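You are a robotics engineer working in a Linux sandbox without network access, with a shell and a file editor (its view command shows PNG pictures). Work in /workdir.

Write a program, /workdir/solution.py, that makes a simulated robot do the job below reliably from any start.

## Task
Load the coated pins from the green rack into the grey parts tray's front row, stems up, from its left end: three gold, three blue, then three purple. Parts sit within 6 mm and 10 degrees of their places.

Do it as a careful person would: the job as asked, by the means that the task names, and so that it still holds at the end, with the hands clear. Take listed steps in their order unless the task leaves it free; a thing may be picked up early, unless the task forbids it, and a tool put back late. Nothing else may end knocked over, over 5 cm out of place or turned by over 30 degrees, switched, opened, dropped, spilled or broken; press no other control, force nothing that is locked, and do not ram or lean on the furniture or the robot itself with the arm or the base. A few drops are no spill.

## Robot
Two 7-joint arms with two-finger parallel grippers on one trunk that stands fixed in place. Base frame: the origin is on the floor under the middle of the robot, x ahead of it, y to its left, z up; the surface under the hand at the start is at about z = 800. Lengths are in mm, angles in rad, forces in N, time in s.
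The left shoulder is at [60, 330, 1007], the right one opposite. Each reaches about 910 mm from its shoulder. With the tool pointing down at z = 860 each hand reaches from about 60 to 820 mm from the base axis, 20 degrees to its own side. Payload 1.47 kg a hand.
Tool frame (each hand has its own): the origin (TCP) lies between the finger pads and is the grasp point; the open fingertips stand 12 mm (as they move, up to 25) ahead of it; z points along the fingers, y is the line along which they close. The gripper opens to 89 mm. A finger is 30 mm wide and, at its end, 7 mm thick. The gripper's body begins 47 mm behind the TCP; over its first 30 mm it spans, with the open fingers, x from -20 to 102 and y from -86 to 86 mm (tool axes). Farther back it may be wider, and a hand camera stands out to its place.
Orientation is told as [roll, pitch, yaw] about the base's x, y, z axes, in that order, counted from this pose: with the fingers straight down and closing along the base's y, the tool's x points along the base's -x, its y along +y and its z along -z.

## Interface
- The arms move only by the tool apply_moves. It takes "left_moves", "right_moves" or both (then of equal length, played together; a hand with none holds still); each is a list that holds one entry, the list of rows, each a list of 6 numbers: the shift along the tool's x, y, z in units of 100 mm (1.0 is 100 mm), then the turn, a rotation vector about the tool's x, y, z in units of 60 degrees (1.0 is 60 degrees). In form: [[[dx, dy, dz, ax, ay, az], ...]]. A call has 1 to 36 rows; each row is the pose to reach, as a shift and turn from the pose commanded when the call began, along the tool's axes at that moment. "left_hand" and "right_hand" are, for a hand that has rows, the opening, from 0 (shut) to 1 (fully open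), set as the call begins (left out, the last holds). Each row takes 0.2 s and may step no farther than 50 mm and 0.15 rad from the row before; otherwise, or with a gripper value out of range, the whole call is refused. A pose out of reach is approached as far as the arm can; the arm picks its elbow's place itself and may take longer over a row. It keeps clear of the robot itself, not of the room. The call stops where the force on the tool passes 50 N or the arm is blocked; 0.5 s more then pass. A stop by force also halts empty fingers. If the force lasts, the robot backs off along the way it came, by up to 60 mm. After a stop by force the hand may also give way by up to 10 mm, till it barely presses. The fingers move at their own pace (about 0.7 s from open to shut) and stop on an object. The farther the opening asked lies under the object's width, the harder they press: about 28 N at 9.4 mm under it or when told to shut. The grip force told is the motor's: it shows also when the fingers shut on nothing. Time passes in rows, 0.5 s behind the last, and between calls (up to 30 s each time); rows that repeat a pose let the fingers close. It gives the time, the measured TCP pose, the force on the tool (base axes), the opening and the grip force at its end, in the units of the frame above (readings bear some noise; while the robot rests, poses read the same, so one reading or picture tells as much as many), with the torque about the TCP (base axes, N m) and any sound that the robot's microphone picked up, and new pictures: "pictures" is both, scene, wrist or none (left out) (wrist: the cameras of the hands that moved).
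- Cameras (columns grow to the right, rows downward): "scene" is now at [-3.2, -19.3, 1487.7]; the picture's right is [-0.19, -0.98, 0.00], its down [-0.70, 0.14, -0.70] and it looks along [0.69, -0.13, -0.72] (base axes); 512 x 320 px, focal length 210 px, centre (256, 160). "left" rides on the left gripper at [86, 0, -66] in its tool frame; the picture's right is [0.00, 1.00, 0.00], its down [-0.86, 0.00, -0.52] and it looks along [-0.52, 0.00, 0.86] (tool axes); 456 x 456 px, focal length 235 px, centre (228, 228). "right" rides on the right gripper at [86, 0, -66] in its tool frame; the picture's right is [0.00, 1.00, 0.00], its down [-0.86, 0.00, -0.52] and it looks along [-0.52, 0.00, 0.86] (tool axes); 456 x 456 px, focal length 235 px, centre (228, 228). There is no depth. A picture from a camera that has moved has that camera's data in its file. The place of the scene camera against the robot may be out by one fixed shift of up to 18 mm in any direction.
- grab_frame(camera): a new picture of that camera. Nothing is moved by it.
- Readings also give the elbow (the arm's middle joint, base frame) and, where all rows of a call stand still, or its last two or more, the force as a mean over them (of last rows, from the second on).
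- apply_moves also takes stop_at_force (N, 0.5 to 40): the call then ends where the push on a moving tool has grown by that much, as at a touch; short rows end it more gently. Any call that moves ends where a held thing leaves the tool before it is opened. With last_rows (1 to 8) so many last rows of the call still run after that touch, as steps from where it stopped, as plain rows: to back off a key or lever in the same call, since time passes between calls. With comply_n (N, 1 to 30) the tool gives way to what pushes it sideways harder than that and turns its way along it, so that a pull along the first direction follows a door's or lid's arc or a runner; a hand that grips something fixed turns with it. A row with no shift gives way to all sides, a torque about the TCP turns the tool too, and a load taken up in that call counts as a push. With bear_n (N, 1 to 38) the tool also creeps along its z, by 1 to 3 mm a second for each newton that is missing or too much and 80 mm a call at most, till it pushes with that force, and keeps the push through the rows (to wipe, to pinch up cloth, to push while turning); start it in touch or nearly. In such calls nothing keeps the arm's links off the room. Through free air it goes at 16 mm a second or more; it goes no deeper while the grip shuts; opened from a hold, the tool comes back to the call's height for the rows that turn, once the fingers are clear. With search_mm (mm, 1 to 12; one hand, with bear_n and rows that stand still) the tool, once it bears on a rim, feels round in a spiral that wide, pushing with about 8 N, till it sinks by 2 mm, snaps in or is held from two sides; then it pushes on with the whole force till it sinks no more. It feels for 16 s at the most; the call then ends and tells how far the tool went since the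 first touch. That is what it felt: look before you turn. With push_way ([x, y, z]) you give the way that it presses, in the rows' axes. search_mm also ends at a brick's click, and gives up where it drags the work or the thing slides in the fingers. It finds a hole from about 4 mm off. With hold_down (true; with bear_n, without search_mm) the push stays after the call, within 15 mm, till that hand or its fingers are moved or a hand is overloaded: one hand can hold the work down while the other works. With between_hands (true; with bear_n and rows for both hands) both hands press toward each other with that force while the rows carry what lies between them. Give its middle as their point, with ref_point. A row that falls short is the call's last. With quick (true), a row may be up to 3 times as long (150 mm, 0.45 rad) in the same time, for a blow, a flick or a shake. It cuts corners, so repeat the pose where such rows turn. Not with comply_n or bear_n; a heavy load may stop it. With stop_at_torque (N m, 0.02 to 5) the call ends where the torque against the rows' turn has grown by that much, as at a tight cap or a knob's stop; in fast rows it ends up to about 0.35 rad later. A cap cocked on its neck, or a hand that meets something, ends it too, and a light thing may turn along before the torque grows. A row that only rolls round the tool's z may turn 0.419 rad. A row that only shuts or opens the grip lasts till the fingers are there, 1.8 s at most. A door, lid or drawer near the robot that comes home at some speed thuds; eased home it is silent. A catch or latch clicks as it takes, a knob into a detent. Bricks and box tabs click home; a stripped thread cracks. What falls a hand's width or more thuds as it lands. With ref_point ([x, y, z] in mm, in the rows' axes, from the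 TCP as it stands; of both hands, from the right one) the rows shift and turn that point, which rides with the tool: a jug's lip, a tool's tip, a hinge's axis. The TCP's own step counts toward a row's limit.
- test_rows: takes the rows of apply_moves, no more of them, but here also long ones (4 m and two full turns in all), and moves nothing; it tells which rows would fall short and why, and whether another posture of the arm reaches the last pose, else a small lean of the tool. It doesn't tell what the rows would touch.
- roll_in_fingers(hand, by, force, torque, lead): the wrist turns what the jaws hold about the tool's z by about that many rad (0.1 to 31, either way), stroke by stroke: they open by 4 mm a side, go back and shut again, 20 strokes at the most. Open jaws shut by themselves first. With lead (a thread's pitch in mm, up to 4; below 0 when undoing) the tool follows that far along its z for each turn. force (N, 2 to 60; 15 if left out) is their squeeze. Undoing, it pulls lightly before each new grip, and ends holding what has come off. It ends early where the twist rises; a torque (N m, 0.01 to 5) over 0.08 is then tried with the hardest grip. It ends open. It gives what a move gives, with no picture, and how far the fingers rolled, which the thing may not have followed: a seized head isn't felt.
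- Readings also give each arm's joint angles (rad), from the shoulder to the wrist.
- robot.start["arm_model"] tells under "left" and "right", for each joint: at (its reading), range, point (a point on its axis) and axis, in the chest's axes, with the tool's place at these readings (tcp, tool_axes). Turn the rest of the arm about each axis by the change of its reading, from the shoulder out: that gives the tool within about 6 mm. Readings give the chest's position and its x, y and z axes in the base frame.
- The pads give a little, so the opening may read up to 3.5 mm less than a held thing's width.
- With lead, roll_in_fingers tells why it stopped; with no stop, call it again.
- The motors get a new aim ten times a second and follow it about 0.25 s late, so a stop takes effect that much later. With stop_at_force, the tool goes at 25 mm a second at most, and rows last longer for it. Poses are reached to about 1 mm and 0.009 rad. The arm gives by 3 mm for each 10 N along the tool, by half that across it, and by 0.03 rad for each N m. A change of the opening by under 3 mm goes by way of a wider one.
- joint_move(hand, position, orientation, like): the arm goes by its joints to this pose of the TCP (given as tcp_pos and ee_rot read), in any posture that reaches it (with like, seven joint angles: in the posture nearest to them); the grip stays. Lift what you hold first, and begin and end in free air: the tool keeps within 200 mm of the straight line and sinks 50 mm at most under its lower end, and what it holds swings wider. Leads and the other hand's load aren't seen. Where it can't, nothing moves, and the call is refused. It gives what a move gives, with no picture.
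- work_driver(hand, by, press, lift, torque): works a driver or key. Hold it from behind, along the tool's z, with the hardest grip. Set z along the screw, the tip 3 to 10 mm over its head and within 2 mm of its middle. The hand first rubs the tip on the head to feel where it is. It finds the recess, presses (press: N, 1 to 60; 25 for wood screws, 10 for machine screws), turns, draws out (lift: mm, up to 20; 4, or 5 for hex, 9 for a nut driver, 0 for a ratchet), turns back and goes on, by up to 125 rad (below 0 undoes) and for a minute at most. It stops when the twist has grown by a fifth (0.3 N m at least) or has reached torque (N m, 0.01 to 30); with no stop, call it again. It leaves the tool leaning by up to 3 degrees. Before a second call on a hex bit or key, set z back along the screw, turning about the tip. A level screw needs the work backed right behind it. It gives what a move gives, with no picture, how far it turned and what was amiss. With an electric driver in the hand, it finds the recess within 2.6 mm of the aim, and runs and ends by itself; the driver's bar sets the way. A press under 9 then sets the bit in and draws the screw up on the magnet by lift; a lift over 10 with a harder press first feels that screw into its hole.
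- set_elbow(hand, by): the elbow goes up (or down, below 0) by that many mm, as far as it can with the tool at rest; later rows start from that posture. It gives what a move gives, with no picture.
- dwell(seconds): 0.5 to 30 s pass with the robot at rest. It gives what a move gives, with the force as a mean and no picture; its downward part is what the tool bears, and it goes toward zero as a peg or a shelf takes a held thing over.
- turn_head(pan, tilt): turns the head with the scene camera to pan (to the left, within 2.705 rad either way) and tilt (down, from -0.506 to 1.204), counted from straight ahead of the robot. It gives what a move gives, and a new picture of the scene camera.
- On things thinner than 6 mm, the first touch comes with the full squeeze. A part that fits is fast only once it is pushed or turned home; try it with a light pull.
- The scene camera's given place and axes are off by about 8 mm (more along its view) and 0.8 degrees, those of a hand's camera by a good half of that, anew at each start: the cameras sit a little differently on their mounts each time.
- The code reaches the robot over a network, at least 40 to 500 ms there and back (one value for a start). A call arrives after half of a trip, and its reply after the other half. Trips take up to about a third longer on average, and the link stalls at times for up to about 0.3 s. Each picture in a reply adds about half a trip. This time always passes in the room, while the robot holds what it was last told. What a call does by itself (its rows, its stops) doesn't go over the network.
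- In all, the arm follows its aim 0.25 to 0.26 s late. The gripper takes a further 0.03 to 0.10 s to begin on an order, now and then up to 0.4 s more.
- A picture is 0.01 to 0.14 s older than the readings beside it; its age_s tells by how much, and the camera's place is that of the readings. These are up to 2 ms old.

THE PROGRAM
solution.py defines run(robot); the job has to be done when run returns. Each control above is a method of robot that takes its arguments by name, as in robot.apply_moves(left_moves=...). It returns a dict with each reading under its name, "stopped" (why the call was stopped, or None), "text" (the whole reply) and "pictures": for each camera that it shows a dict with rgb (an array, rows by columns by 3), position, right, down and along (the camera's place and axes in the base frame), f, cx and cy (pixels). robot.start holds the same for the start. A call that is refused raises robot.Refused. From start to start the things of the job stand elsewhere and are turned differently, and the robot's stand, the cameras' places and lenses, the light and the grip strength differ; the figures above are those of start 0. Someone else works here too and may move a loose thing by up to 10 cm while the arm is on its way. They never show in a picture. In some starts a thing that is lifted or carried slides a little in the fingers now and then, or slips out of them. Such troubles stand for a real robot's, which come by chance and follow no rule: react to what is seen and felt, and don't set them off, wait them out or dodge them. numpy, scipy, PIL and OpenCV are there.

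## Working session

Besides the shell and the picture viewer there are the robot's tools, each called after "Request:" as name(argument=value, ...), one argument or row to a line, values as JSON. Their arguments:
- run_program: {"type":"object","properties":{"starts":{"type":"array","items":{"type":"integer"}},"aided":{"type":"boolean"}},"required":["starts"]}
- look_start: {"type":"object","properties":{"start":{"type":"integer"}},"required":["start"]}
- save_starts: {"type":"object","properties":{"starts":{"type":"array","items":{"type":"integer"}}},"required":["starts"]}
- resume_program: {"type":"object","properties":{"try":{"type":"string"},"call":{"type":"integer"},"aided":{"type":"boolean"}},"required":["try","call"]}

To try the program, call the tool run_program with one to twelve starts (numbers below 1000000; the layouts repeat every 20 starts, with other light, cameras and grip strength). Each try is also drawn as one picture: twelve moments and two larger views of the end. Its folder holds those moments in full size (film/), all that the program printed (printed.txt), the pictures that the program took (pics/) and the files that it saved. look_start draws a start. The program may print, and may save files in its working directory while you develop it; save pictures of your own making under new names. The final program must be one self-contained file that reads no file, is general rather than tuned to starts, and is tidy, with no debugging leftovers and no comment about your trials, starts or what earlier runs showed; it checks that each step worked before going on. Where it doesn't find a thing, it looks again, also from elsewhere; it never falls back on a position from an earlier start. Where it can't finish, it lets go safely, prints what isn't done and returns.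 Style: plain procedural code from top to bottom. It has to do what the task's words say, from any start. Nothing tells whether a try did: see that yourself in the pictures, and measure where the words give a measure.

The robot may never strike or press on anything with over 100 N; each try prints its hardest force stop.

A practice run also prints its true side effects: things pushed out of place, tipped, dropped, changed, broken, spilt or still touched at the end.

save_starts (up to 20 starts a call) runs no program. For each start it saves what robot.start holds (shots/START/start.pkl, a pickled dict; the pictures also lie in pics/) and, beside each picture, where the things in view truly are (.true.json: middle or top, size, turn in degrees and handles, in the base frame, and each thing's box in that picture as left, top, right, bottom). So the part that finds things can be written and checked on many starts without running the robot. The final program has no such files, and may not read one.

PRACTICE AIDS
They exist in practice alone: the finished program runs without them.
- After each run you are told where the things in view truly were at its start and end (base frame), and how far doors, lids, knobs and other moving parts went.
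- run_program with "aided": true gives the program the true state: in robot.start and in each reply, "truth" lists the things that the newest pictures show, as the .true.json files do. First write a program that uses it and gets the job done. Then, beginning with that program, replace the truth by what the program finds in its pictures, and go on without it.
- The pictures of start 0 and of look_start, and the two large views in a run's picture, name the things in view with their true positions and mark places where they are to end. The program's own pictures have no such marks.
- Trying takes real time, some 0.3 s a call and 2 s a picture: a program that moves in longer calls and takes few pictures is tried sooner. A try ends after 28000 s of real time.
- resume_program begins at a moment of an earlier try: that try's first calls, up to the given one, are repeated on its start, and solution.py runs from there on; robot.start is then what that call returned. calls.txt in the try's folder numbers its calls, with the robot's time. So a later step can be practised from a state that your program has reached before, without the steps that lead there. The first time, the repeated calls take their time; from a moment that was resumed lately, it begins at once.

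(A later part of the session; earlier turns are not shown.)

View /workdir/m.png

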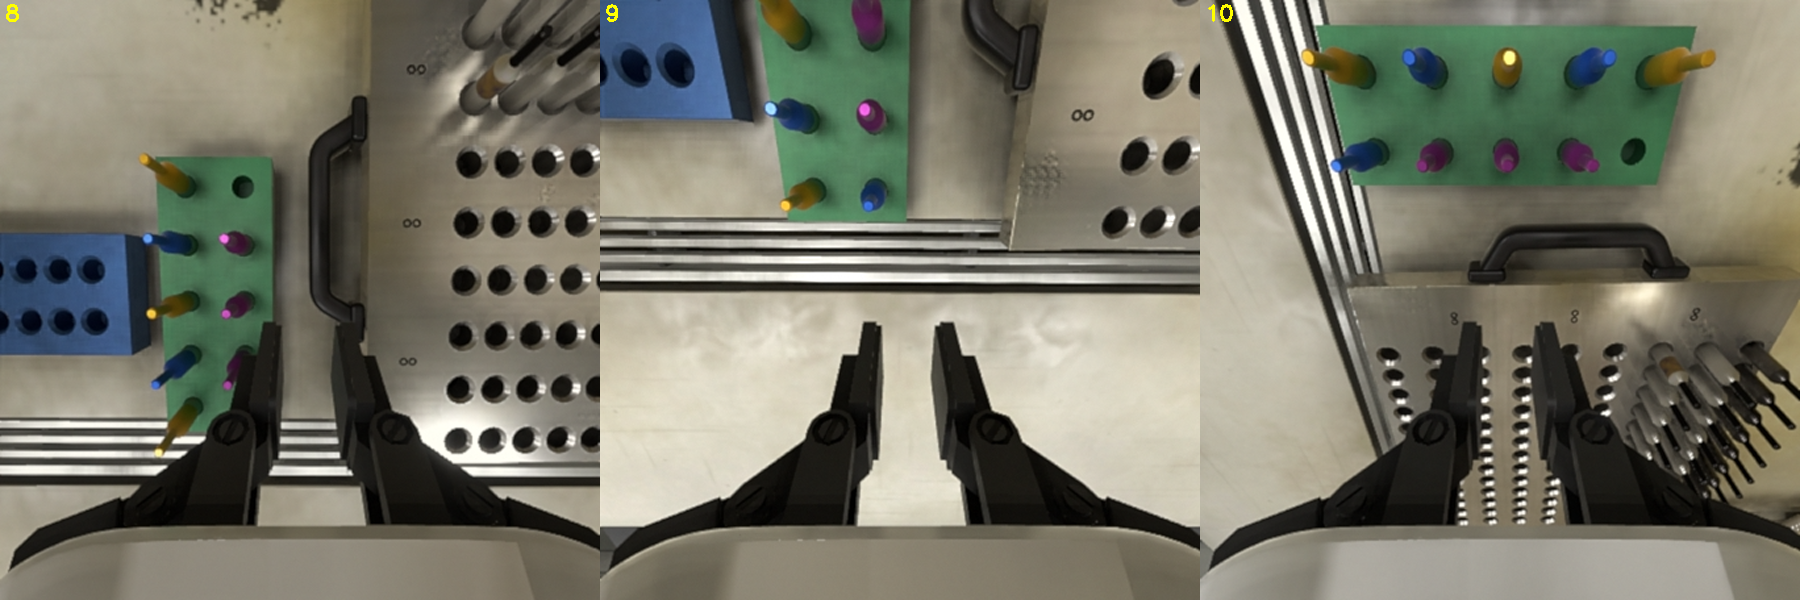

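```bash
cd /workdir && wc -l p1.py p2.py p3.py && cat p1.py
```

```text
  471 p1.py
  480 p2.py
  298 p3.py
 1249 total
"""Loads the coated pins from the green rack into the parts tray's front row.

A hand camera is calibrated on the tray's bores, the pins are found by colour and outline, and each
is seated by touch. A pin that slides in the fingers is measured again; one that falls is searched
for and picked up. Lengths are in mm. A tool's attitude is (turn, lean) in degrees: the turn about
the vertical, toward the hand's own side, and the lean that raises the camera's side.
"""
import itertools

import cv2
import numpy as np
from scipy import ndimage
from scipy.optimize import least_squares
from scipy.spatial.transform import Rotation

ORDER = ["gold"] * 3 + ["blue"] * 3 + ["purple"] * 3
COLOURS = ("gold", "blue", "purple")
UP = np.array([0.0, 0.0, 1.0])

# The robot.
SIDE = {"left": 1, "right": -1}
DOWN = np.diag([-1.0, 1.0, -1.0])
CAMERA = np.array([86.0, 0.0, -66.0])
CAMERA_AXES = Rotation.from_euler("zy", [90, -31.15], degrees=True).as_matrix()
OVERHEAD, STEEP = (180, 30), 45
FULL_OPENING, OPENING = 89.0, 20.0
FINGERTIP, PAD_END, HALF_FINGER = 24.5, 22.5, 15.0
GIVE = 0.6  # mm for each N of push

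# A pin, measured from its foot.
LENGTH, RADIUS, STEM = 65.0, 6.0, 2.2
COAT, SHOULDER, NECK = 24.5, 42.5, 48.5
WAIST = (COAT + SHOULDER) / 2

# The tray. Its pose is x, y, z and yaw of the front row's left hole.
PITCH = np.array([31.75, 20.32])
COLUMNS, EMPTY_ROWS = 13, 6
BORE, RIM, CHAMFER, DEPTH = 6.3, 8.4, 2.0, 17.0
TRAY_HEIGHT, RACK_HEIGHT, BENCH_LEVEL = 40.0, 24.0, 800.0


# ---------------------------------------------------------------- geometry

def unit(v):
    return v / np.linalg.norm(v, axis=-1, keepdims=True)


def corners(x, y, z):
    return np.stack(np.meshgrid(x, y, z), -1).reshape(-1, 3).astype(float)


def frame_about(axis, across=None):
    if across is None:
        across = np.cross(axis, [1.0, 0, 0] if abs(axis[0]) < 0.8 else [0, 1.0, 0])
    first = unit(np.cross(across, axis))
    return np.stack([first, np.cross(axis, first), axis], 1)


def tray_axes(tray):
    c, s = np.cos(tray[3]), np.sin(tray[3])
    return np.array([[c, s, 0], [s, -c, 0]])


def on_tray(tray, offsets):
    """Points at the tray's top, so many mm behind and to the right of its first hole."""
    return tray[:3] + np.asarray(offsets, float) @ tray_axes(tray)


def hole_at(tray, index):
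    return on_tray(tray, np.asarray(index) * PITCH)


def waist(pin):
    return pin["foot"] + WAIST * pin["axis"]


def line_of(pin):
    """Points along a pin's axis, from its foot to its tip."""
    return pin["foot"] + np.outer(np.linspace(0, LENGTH, 14), pin["axis"])


def stands(pin):
    return pin["axis"][2] > 0.99


def tool_pose(reply, hand):
    turn = Rotation.from_euler("xyz", reply[hand + "_ee_rot"]).as_matrix()
    return np.array(reply[hand + "_tcp_pos"], float), turn @ DOWN


def tool_axes(hand, attitude):
    return Rotation.from_euler("yz", [attitude[1], SIDE[hand] * attitude[0]], degrees=True).as_matrix() @ DOWN


def upright_lean(axis):
    """The lean that stands up a pin with this axis in the tool's frame."""
    return np.degrees(np.arctan2(axis[0], -axis[2]))


# ---------------------------------------------------------------- pictures

def mount(view, error):
    """The view with its camera moved by the mounting error (mm and mrad, in the camera's axes)."""
    place, axes = view["told"]
    turn = Rotation.from_rotvec(error[3:] / 1000).as_matrix()
    return dict(view, place=place + axes @ error[:3], axes=axes @ turn)


def project(view, points):
    d = (points - view["place"]) @ view["axes"]
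    return view["centre"] + view["f"] * d[..., :2] / np.maximum(d[..., 2:], 1.0)


def on_level(view, pixels, z):
    n = (np.asarray(pixels, float) - view["centre"]) / view["f"]
    rays = np.concatenate([n, np.ones_like(n[..., :1])], -1) @ view["axes"].T
    return view["place"] + rays * (z - view["place"][2]) / np.minimum(rays[..., 2:], -0.05)


def sample(image, pixels):
    return ndimage.map_coordinates(image, [pixels[..., 1], pixels[..., 0]], order=1, output=np.float32)


def level_grid(centre, half, z, step):
    x, y = np.mgrid[-half:half:step, -half:half:step]
    return np.stack([centre[0] + x, centre[1] + y, np.full(x.shape, z)], -1)


def colour_maps(rgb):
    """How surely each pixel is gold, blue, purple or green, from 0 to 1. Wide yellow stains don't count."""
    image = cv2.GaussianBlur(rgb.astype(np.float32), (0, 0), 0.6)
    logs = np.log(image[::4, ::4] + 8)
    image /= np.exp(np.median(logs - logs.mean(2, keepdims=True), axis=(0, 1)))
    r, g, b = np.moveaxis(image / (image.mean(2, keepdims=True) + 12), 2, 0)
    warm, rosy = r - b, (r + b) / 2 - g
    amounts = {
        "gold": (warm - 0.44 * rosy) / 1.1,
        "blue": np.minimum(0.44 * rosy - warm, -warm) / 1.05,
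        "purple": (rosy + 0.25 * warm) / 0.6,
        "green": -(rosy + 0.25 * warm) / 0.45,
    }
    stain = cv2.morphologyEx(cv2.GaussianBlur(amounts["gold"], (0, 0), 2), cv2.MORPH_OPEN, np.ones((41, 41)))
    amounts["gold"] -= np.maximum(stain, 0)
    return {name: np.clip((amount - 0.2) / 0.4, 0, 1) for name, amount in amounts.items()}


def make_view(reply, hand, error):
    """A hand camera's picture with its camera data, its colour maps, the part that the gripper
    leaves free, and the blue areas that are too wide to be pins."""
    picture = reply["pictures"][hand]
    tcp, tool = tool_pose(reply, hand)
    view = mount(dict(told=(tcp + tool @ CAMERA, tool @ CAMERA_AXES), f=picture["f"],
                      centre=np.array([picture["cx"], picture["cy"]]) - 0.5,
                      grey=cv2.GaussianBlur(picture["rgb"].mean(2, dtype=np.float32), (0, 0), 0.6),
                      **colour_maps(picture["rgb"])), error)
    gap = reply[hand + "_opening"] / 2
    free = np.ones(view["grey"].shape, np.uint8)
    free[int(0.84 * len(free)):] = 0
    for s in (1, -1):
        for thick, z in ((8, (-20, 25)), (14, (-20, 6)), (34, (-45, -18))):
            box = corners((-16, 16), (s * gap, s * (gap + thick)), z) @ tool.T + tcp
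            cv2.fillConvexPoly(free, cv2.convexHull(np.round(project(view, box)).astype(np.int32)), 0)
    view["free"] = free.astype(np.float32)
    size = int(32 * view["f"] / max(view["place"][2] - BENCH_LEVEL - RACK_HEIGHT, 100)) | 1
    blue = ndimage.binary_fill_holes(view["blue"] > 0.4).astype(np.uint8)
    block = cv2.morphologyEx(blue, cv2.MORPH_OPEN, cv2.getStructuringElement(cv2.MORPH_ELLIPSE, (size, size)))
    view["block"] = cv2.dilate(block, np.ones((size // 2 | 1,) * 2, np.uint8)).astype(np.float32) * (view["blue"] > 0.1)
    return view


# ---------------------------------------------------------------- seeing the tray

def dark_discs(view, z):
    """Rough centres of bore-sized dark spots on this level."""
    grid = level_grid(view["place"], 1.1 * (view["place"][2] - z), z, 1.0)
    pixels = project(view, grid)
    radius = np.hypot(*np.mgrid[-11:12, -11:12])
    disc, ring = radius < 5.5, (radius > 8) & (radius < 10.6)
    response = cv2.filter2D(sample(np.log(view["grey"] + 25), pixels), -1, ring / ring.sum() - disc / disc.sum())
    plain = view["free"] - sum(view[c] for c in COLOURS + ("green",))
    response *= cv2.erode(sample(cv2.GaussianBlur(plain, (0, 0), 1), pixels), np.ones((13, 13))) > 0.4
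    return grid[(response == ndimage.maximum_filter(response, 13)) & (response > 0.12)]


def fit_rims(view, centres):
    """Centres each bore on both edges of its chamfer. Gives the centres and a score from 0 to 1."""
    angle = np.arange(24) * np.pi / 12
    ways = np.stack([np.cos(angle), np.sin(angle), 0 * angle], 1)
    first, step = 3.0, 0.2
    blur = max(0.5, 0.85 * (view["place"][2] - centres[0, 2]) / view["f"])
    spokes = centres[:, None, None] + ways[:, None] * np.arange(first, 12.01, step)[:, None]
    slope = np.gradient(sample(np.sqrt(view["grey"] + 10), project(view, spokes)), axis=2)
    smooth = ndimage.gaussian_filter1d(slope, blur / step, axis=2)
    to_camera = view["place"] - centres
    parallax = (CHAMFER * (to_camera @ ways.T) / (to_camera[:, 2:] + CHAMFER))[..., None]
    bore, spoke, tried = np.meshgrid(np.arange(len(centres)), np.arange(24), np.arange(-2, 2.01, 0.1), indexing="ij")
    inner, outer = (ndimage.map_coordinates(smooth, [bore, spoke, (r + tried - first) / step], order=1, mode="nearest")
                    for r in (BORE + parallax, RIM))
    alike = np.minimum(np.exp(-((RIM - BORE - parallax) / (2 * blur)) ** 2), 0.7)
    explained = (inner**2 + outer**2 - 2 * alike * inner * outer) / (1 - alike**2)
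    explained *= 2 * np.sqrt(np.pi) * blur / step / ((slope**2).sum(2, keepdims=True) + 0.05)
    shifts = level_grid((0, 0), 1.8, 0, 0.15).reshape(-1, 3)
    shifts = shifts[np.linalg.norm(shifts, axis=1) < 1.95]
    score = explained[:, np.arange(24), np.round((shifts @ ways.T + 2) / 0.1).astype(int)].mean(2)
    best = score.max(1, keepdims=True)
    weight = np.exp((score - best) / 0.01)
    return centres + weight @ shifts / weight.sum(1, keepdims=True), best[:, 0]


def find_lattice(view, z):
    """The bores that form the tray's grid: their centres and (row, column) from an arbitrary one."""
    spots = dark_discs(view, z)
    if len(spots) < 10:
        return None
    spots, score = fit_rims(view, spots)
    spots = spots[score > 0.55]
    gaps = (spots[None] - spots[:, None])[..., :2]
    distance = np.linalg.norm(gaps, axis=2)
    steps = gaps[(distance > 17) & (distance < 24)]
    if len(steps) < 12:
        return None
    yaw = np.angle(-np.sum((steps[:, 0] + 1j * steps[:, 1]) ** 2)) / 2
    pitch = PITCH * np.median(np.hypot(*steps.T)) / PITCH[1]
    places = gaps @ tray_axes([0, 0, 0, yaw])[:, :2].T / pitch
    place = places[(np.abs((places - np.round(places)) * PITCH).max(2) < 2.5).sum(1).argmax()]
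    flat = np.c_[spots[:, :2], np.ones(len(spots))]
    for _ in range(3):
        index = np.round(place)
        good = np.abs((place - index) * PITCH).max(1) < 2.5
        if good.sum() < 10 or np.ptp(index[good], axis=0).min() < 1:
            return None
        place = flat @ np.linalg.lstsq(flat[good], index[good], rcond=None)[0]
    return spots[good], index[good]


def score_holes(view, tray, index):
    """Of these holes, the ones in clear view: their indices, measured centres and scores."""
    centres = hole_at(tray, index)
    around = centres[:, None] + corners((-8, 8), (-8, 8), (0,))
    to_camera = view["place"] - centres
    clear = (sample(view["free"], project(view, around)).min(1) > 0.9) & (np.hypot(*to_camera.T[:2]) < 1.1 * to_camera[:, 2])
    if not clear.any():
        return index[:0], centres[:0], np.zeros(0)
    return (index[clear],) + fit_rims(view, centres[clear])


def sight_holes(view, tray):
    """The empty holes that show where the tray's pose puts them, and their share of those in view
    (None if hardly any are in view)."""
    index, centres, score = score_holes(view, tray, np.mgrid[:EMPTY_ROWS, :COLUMNS].reshape(2, -1).T)
    good = score > 0.5
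    return index[good], centres[good], good.mean() if len(good) >= 6 else None


def solve_tray(sights, tray, error, trust):
    """Fits the tray's pose and the camera's mounting error to (view, indices, pixels) of bores.
    trust: how far the mounting error may leave the given one. Also gives the typical miss in pixels."""
    def misses(v):
        off = [project(mount(view, v[4:]), hole_at(v[:4], index)) - pixels for view, index, pixels in sights]
        return np.concatenate([o.ravel() for o in off] + [(v[4:] - error) / trust])

    rough = least_squares(misses, np.r_[tray, error], x_scale="jac")
    fit = least_squares(misses, rough.x, x_scale="jac", loss="soft_l1", f_scale=0.3)
    return fit.x[:4], fit.x[4:], np.percentile(np.abs(fit.fun), 85)


def at_first_hole(views, tray):
    """Moves a pose that lies on any of the bores to the front row's left one. None if the views leave a doubt."""
    scored = [score_holes(view, tray, np.mgrid[-9:9, -COLUMNS:COLUMNS + 1].reshape(2, -1).T) for view in views]
    index, _, score = (np.concatenate(part) for part in zip(*scored))
    votes = []
    for first in np.mgrid[-8:2, -COLUMNS:2].reshape(2, -1).T:
        row, column = (index - first).T
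        inside = (row >= 0) & (column >= 0) & (column < COLUMNS)
        votes.append((np.where(score > 0.62, 1, -0.25 * (row < EMPTY_ROWS))[inside].sum(), tuple(first)))
    votes.sort(reverse=True)
    return np.r_[hole_at(tray, votes[0][1]), tray[3]] if votes[0][0] - votes[1][0] > 0.9 else None


def find_tray(view, error):
    """The tray's pose from one picture that shows its front edge and one end, or None."""
    lattice = find_lattice(view, BENCH_LEVEL + TRAY_HEIGHT)
    if lattice is None or len(lattice[0]) < 20:
        return None
    centres, index = lattice
    index = index - np.round(np.median(index, axis=0))
    behind, _, origin = np.linalg.lstsq(np.c_[index, np.ones(len(index))], centres, rcond=None)[0]
    tray = np.r_[origin, np.arctan2(behind[1], behind[0])]
    tray, _, miss = solve_tray([(view, index, project(view, centres))], tray, error, 0.01)
    return at_first_hole([view], tray) if miss < 1 else None


# ---------------------------------------------------------------- seeing the pins

def telling(view, colour):
    """The pixels where a pin of this colour would show."""
    others = sum(view[c] for c in COLOURS if c != colour) * (1 - view["block"])
    shown = np.clip(1 - others, 0, 1) * view["free"]
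    return shown * (1 - view["block"]) if colour == "blue" else shown


def outline_distance(view, foot, axis, pixels):
    """The pixels' distance from the outline of a pin's coated part, below zero inside."""
    angle = np.arange(20) * np.pi / 10
    ring = np.stack([np.cos(angle), np.sin(angle)], 1) @ frame_about(axis)[:, :2].T
    distance = np.inf
    for part in (((COAT, RADIUS), (SHOULDER, RADIUS), (NECK, STEM)), ((NECK, STEM), (LENGTH, STEM))):
        points = project(view, np.concatenate([foot + h * axis + r * ring for h, r in part]))
        hull = points[cv2.convexHull(points.astype(np.float32), returnPoints=False)[:, 0]]
        edge = np.roll(hull, -1, 0) - hull
        normal = np.stack([edge[:, 1], -edge[:, 0]], 1) / (np.hypot(*edge.T)[:, None] + 1e-9)
        distance = np.minimum(distance, (pixels @ normal.T - (hull * normal).sum(1)).max(1))
    return distance


def pixels_near(view, foot, axis, margin):
    depth = (foot + WAIST * axis - view["place"]) @ view["axes"][:, 2]
    if depth < 50:
        return np.zeros((0, 2), int)
    ends = project(view, foot + np.outer([COAT, LENGTH], axis))
    span = margin + 1.5 * RADIUS * view["f"] / depth
    low, high = np.clip([ends.min(0) - span, ends.max(0) + span + 1], 0, view["grey"].shape[::-1]).astype(int)
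    pixels = np.mgrid[low[0]:high[0], low[1]:high[1]].reshape(2, -1).T
    return pixels[outline_distance(view, foot, axis, pixels) < margin]


def coverage(view, pin):
    """How well the pin's colour fills its outline, from 0 to 1, or None where too little of it shows."""
    pixels = pixels_near(view, pin["foot"], pin["axis"], 3)
    at = pixels[:, 1], pixels[:, 0]
    distance = outline_distance(view, pin["foot"], pin["axis"], pixels)
    shown, seen = telling(view, pin["colour"])[at], view[pin["colour"]][at]
    inside = distance < 0
    whole = (2 * RADIUS * view["f"] / np.linalg.norm(waist(pin) - view["place"])) ** 2
    if shown[inside].sum() < 0.6 * whole:
        return None
    return (shown * seen)[inside].sum() / (shown[inside].sum() + (shown * seen)[distance > 1].sum())


def fit_pin(views, pin, spread, across=None, slide=0.0):
    """Fits a pin's outline to the views. spread: how far it may lie from the given pin, twice across
    and once along its axis in mm, then in its two tilts in degrees. "match" tells how well it fits."""
    frame = frame_about(pin["axis"], across)

    def pose(v):
        axis = unit(frame @ np.r_[np.radians(v[3:]), 1])
        return waist(pin) + frame[:, :2] @ v[:2] + (v[2] - WAIST) * axis, axis

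    def misses(v, patches, soft):
        off = [(0.5 - 0.5 * np.tanh(outline_distance(view, *pose(v), pixels) / soft) - seen) * shown
               for view, pixels, seen, shown in patches]
        return np.concatenate(off + [v / spread])

    v = np.array([0, 0, slide, 0, 0], float)
    for soft, blur in ((3.0, 2.4), (1.1, 0.3)):
        patches = []
        for view in views:
            pixels = pixels_near(view, *pose(v), 3 + 1.5 * soft)
            at = pixels[:, 1], pixels[:, 0]
            seen = cv2.GaussianBlur(view[pin["colour"]], (0, 0), blur)
            patches.append((view, pixels, seen[at], telling(view, pin["colour"])[at]))
        v = least_squares(misses, v, args=(patches, soft), x_scale=[1, 1, 1, 2, 2], xtol=1e-3, ftol=1e-3, max_nfev=20).x
    pin = dict(pin, **dict(zip(("foot", "axis"), pose(v))))
    covers = [c for c in (coverage(view, pin) for view in views) if c is not None]
    return dict(pin, match=np.mean(covers) if len(covers) >= min(2, len(views)) else 0.0)


def guess_pins(views, colour, first, pixel, floor):
    """An upright, a level and a leaning pin through this pixel of one view, each as it lies best on the
    colour in all views."""
    k = np.arange(600)
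    rise = 1 - 2 * k / len(k)
    ways = np.stack([np.sqrt(1 - rise**2) * np.cos(2.4 * k), np.sqrt(1 - rise**2) * np.sin(2.4 * k), rise], 1)
    waists = np.array([on_level(first, pixel, z) for z in floor + np.arange(4, 90, 2.5)])
    points = waists[:, None, None] + ways[None, :, None] * np.array([-5, 0, 6, 14, 21, 27])[:, None]
    total = count = 0
    for view in views:
        pixels = project(view, points)
        weight = sample(telling(view, colour), pixels)
        total = total + (weight * np.sqrt(sample(cv2.GaussianBlur(view[colour], (0, 0), 1.2), pixels))).sum(2)
        count = count + weight.sum(2)
    score = total / (count + 2) - (waists[:, 2:] - WAIST * np.abs(rise) < floor - 3)
    for band in (rise > 0.95, np.abs(rise) < 0.2, (np.abs(rise) > 0.2) & (rise < 0.95)):
        i, j = np.unravel_index(np.where(band, score, -9).argmax(), score.shape)
        yield dict(colour=colour, foot=waists[i] - WAIST * ways[j], axis=ways[j])


def without(views, pins):
    """The views less the pixels that these pins cover."""
    views = [dict(view, free=view["free"].copy()) for view in views]
    for view in views:
        for pin in pins:
            pixels = pixels_near(view, pin["foot"], pin["axis"], 1.5)
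            view["free"][pixels[:, 1], pixels[:, 0]] = 0
    return views


def best_pose(views, guesses, floor):
    """The best fit from these guesses, each taken either way round. A pin counts as standing or as
    lying level if that fits about as well."""
    def along(pin, axis):
        return dict(pin, foot=pin["foot"] + (WAIST + 6) * (pin["axis"] - axis), axis=axis)

    best = dict(match=0.0)
    for guess, way in itertools.product(guesses, (1, -1)):
        free = fit_pin(views, along(guess, way * guess["axis"]), [10, 10, 10, 30, 30])
        choices = [dict(free, match=free["match"] - 0.04)]
        if free["axis"][2] > 0.8:
            choices.append(fit_pin(views, along(free, UP), [5, 5, 8, 0.02, 0.02]))
        elif abs(free["axis"][2]) < 0.25:
            level = unit(free["axis"] * [1, 1, 0])
            choices.append(fit_pin(views, along(free, level), [5, 5, 8, 0.02, 10], np.cross(UP, level)))
        for pin in choices:
            if pin["match"] > best["match"] and line_of(pin)[:, 2].min() > floor - 3:
                best = pin
        if best["match"] > 0.76 and stands(best):
            break
    return best


def find_pins(views, floor, expected):
    """The coated pins that show in at least two views: those expected that are there, then any others.
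    expected: pairs of a pin and how far it may lie from there."""
    def is_new(pin):
        return pin["match"] > 0.6 and all(np.linalg.norm(waist(other) - waist(pin)) > 10 for other in pins)

    pins, rest = [], views
    for pin, play in expected:
        pin = fit_pin(rest, pin, [play, play, 2 * play, 0.02, 0.02])
        if is_new(pin):
            pins.append(pin)
            rest = without(rest, [pin])
    confirmed = len(pins)
    for colour in COLOURS:
        untried = np.ones((len(views),) + views[0]["free"].shape, np.uint8)
        for _ in range(10):
            thick = [cv2.distanceTransform((view[colour] * telling(view, colour) > 0.5) * mask, cv2.DIST_L2, 5)
                     * (view["place"][2] - floor - 35) / view["f"] for view, mask in zip(rest, untried)]
            n = int(np.argmax([t.max() for t in thick]))
            if thick[n].max() < 3.5:
                break
            smooth = cv2.GaussianBlur(thick[n], (0, 0), 2) * (thick[n] > 0.8 * thick[n].max())
            v, u = np.unravel_index(smooth.argmax(), smooth.shape)
            cv2.circle(untried[n], (int(u), int(v)), 9, 0, -1)
            pin = best_pose(rest, guess_pins(rest, colour, rest[n], (u, v), floor), floor)
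            if is_new(pin):
                pins.append(pin)
                rest = without(rest, [pin])
    refitted = []
    for k, pin in enumerate(pins):
        own = without(views, pins[:k] + pins[k + 1:])
        refitted.append(dict(pin if k < confirmed or stands(pin) else best_pose(own, [pin], floor), views=own))
    return [pin for pin in refitted if pin["match"] > 0.6]


def find_block(views, key, centre, half, floor):
    """The largest green or blue rack near this centre, as (x, y, half length, half width, yaw), or None."""
    grid = level_grid(centre, half, floor + RACK_HEIGHT, 2.0)
    somewhere, everywhere = False, True
    for view in views:
        pixels = project(view, grid)
        seen = sample(view[key], pixels) > 0.4
        hidden = sample(view["free"] - sum(view[c] for c in COLOURS) * (1 - view["block"]), pixels) < 0.7
        somewhere, everywhere = somewhere | seen, everywhere & (seen | hidden)
    mask = ndimage.binary_opening(ndimage.binary_closing(somewhere & everywhere, iterations=4), iterations=3)
    labels, count = ndimage.label(mask)
    if not count:
        return None
    points = grid[labels == 1 + np.argmax(np.bincount(labels.ravel())[1:])]
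    (x, y), (length, width), angle = cv2.minAreaRect(points[:, :2].astype(np.float32))
    return (x, y, length / 2 + 1, width / 2 + 1, np.radians(angle)) if length * width > 4000 else None
```

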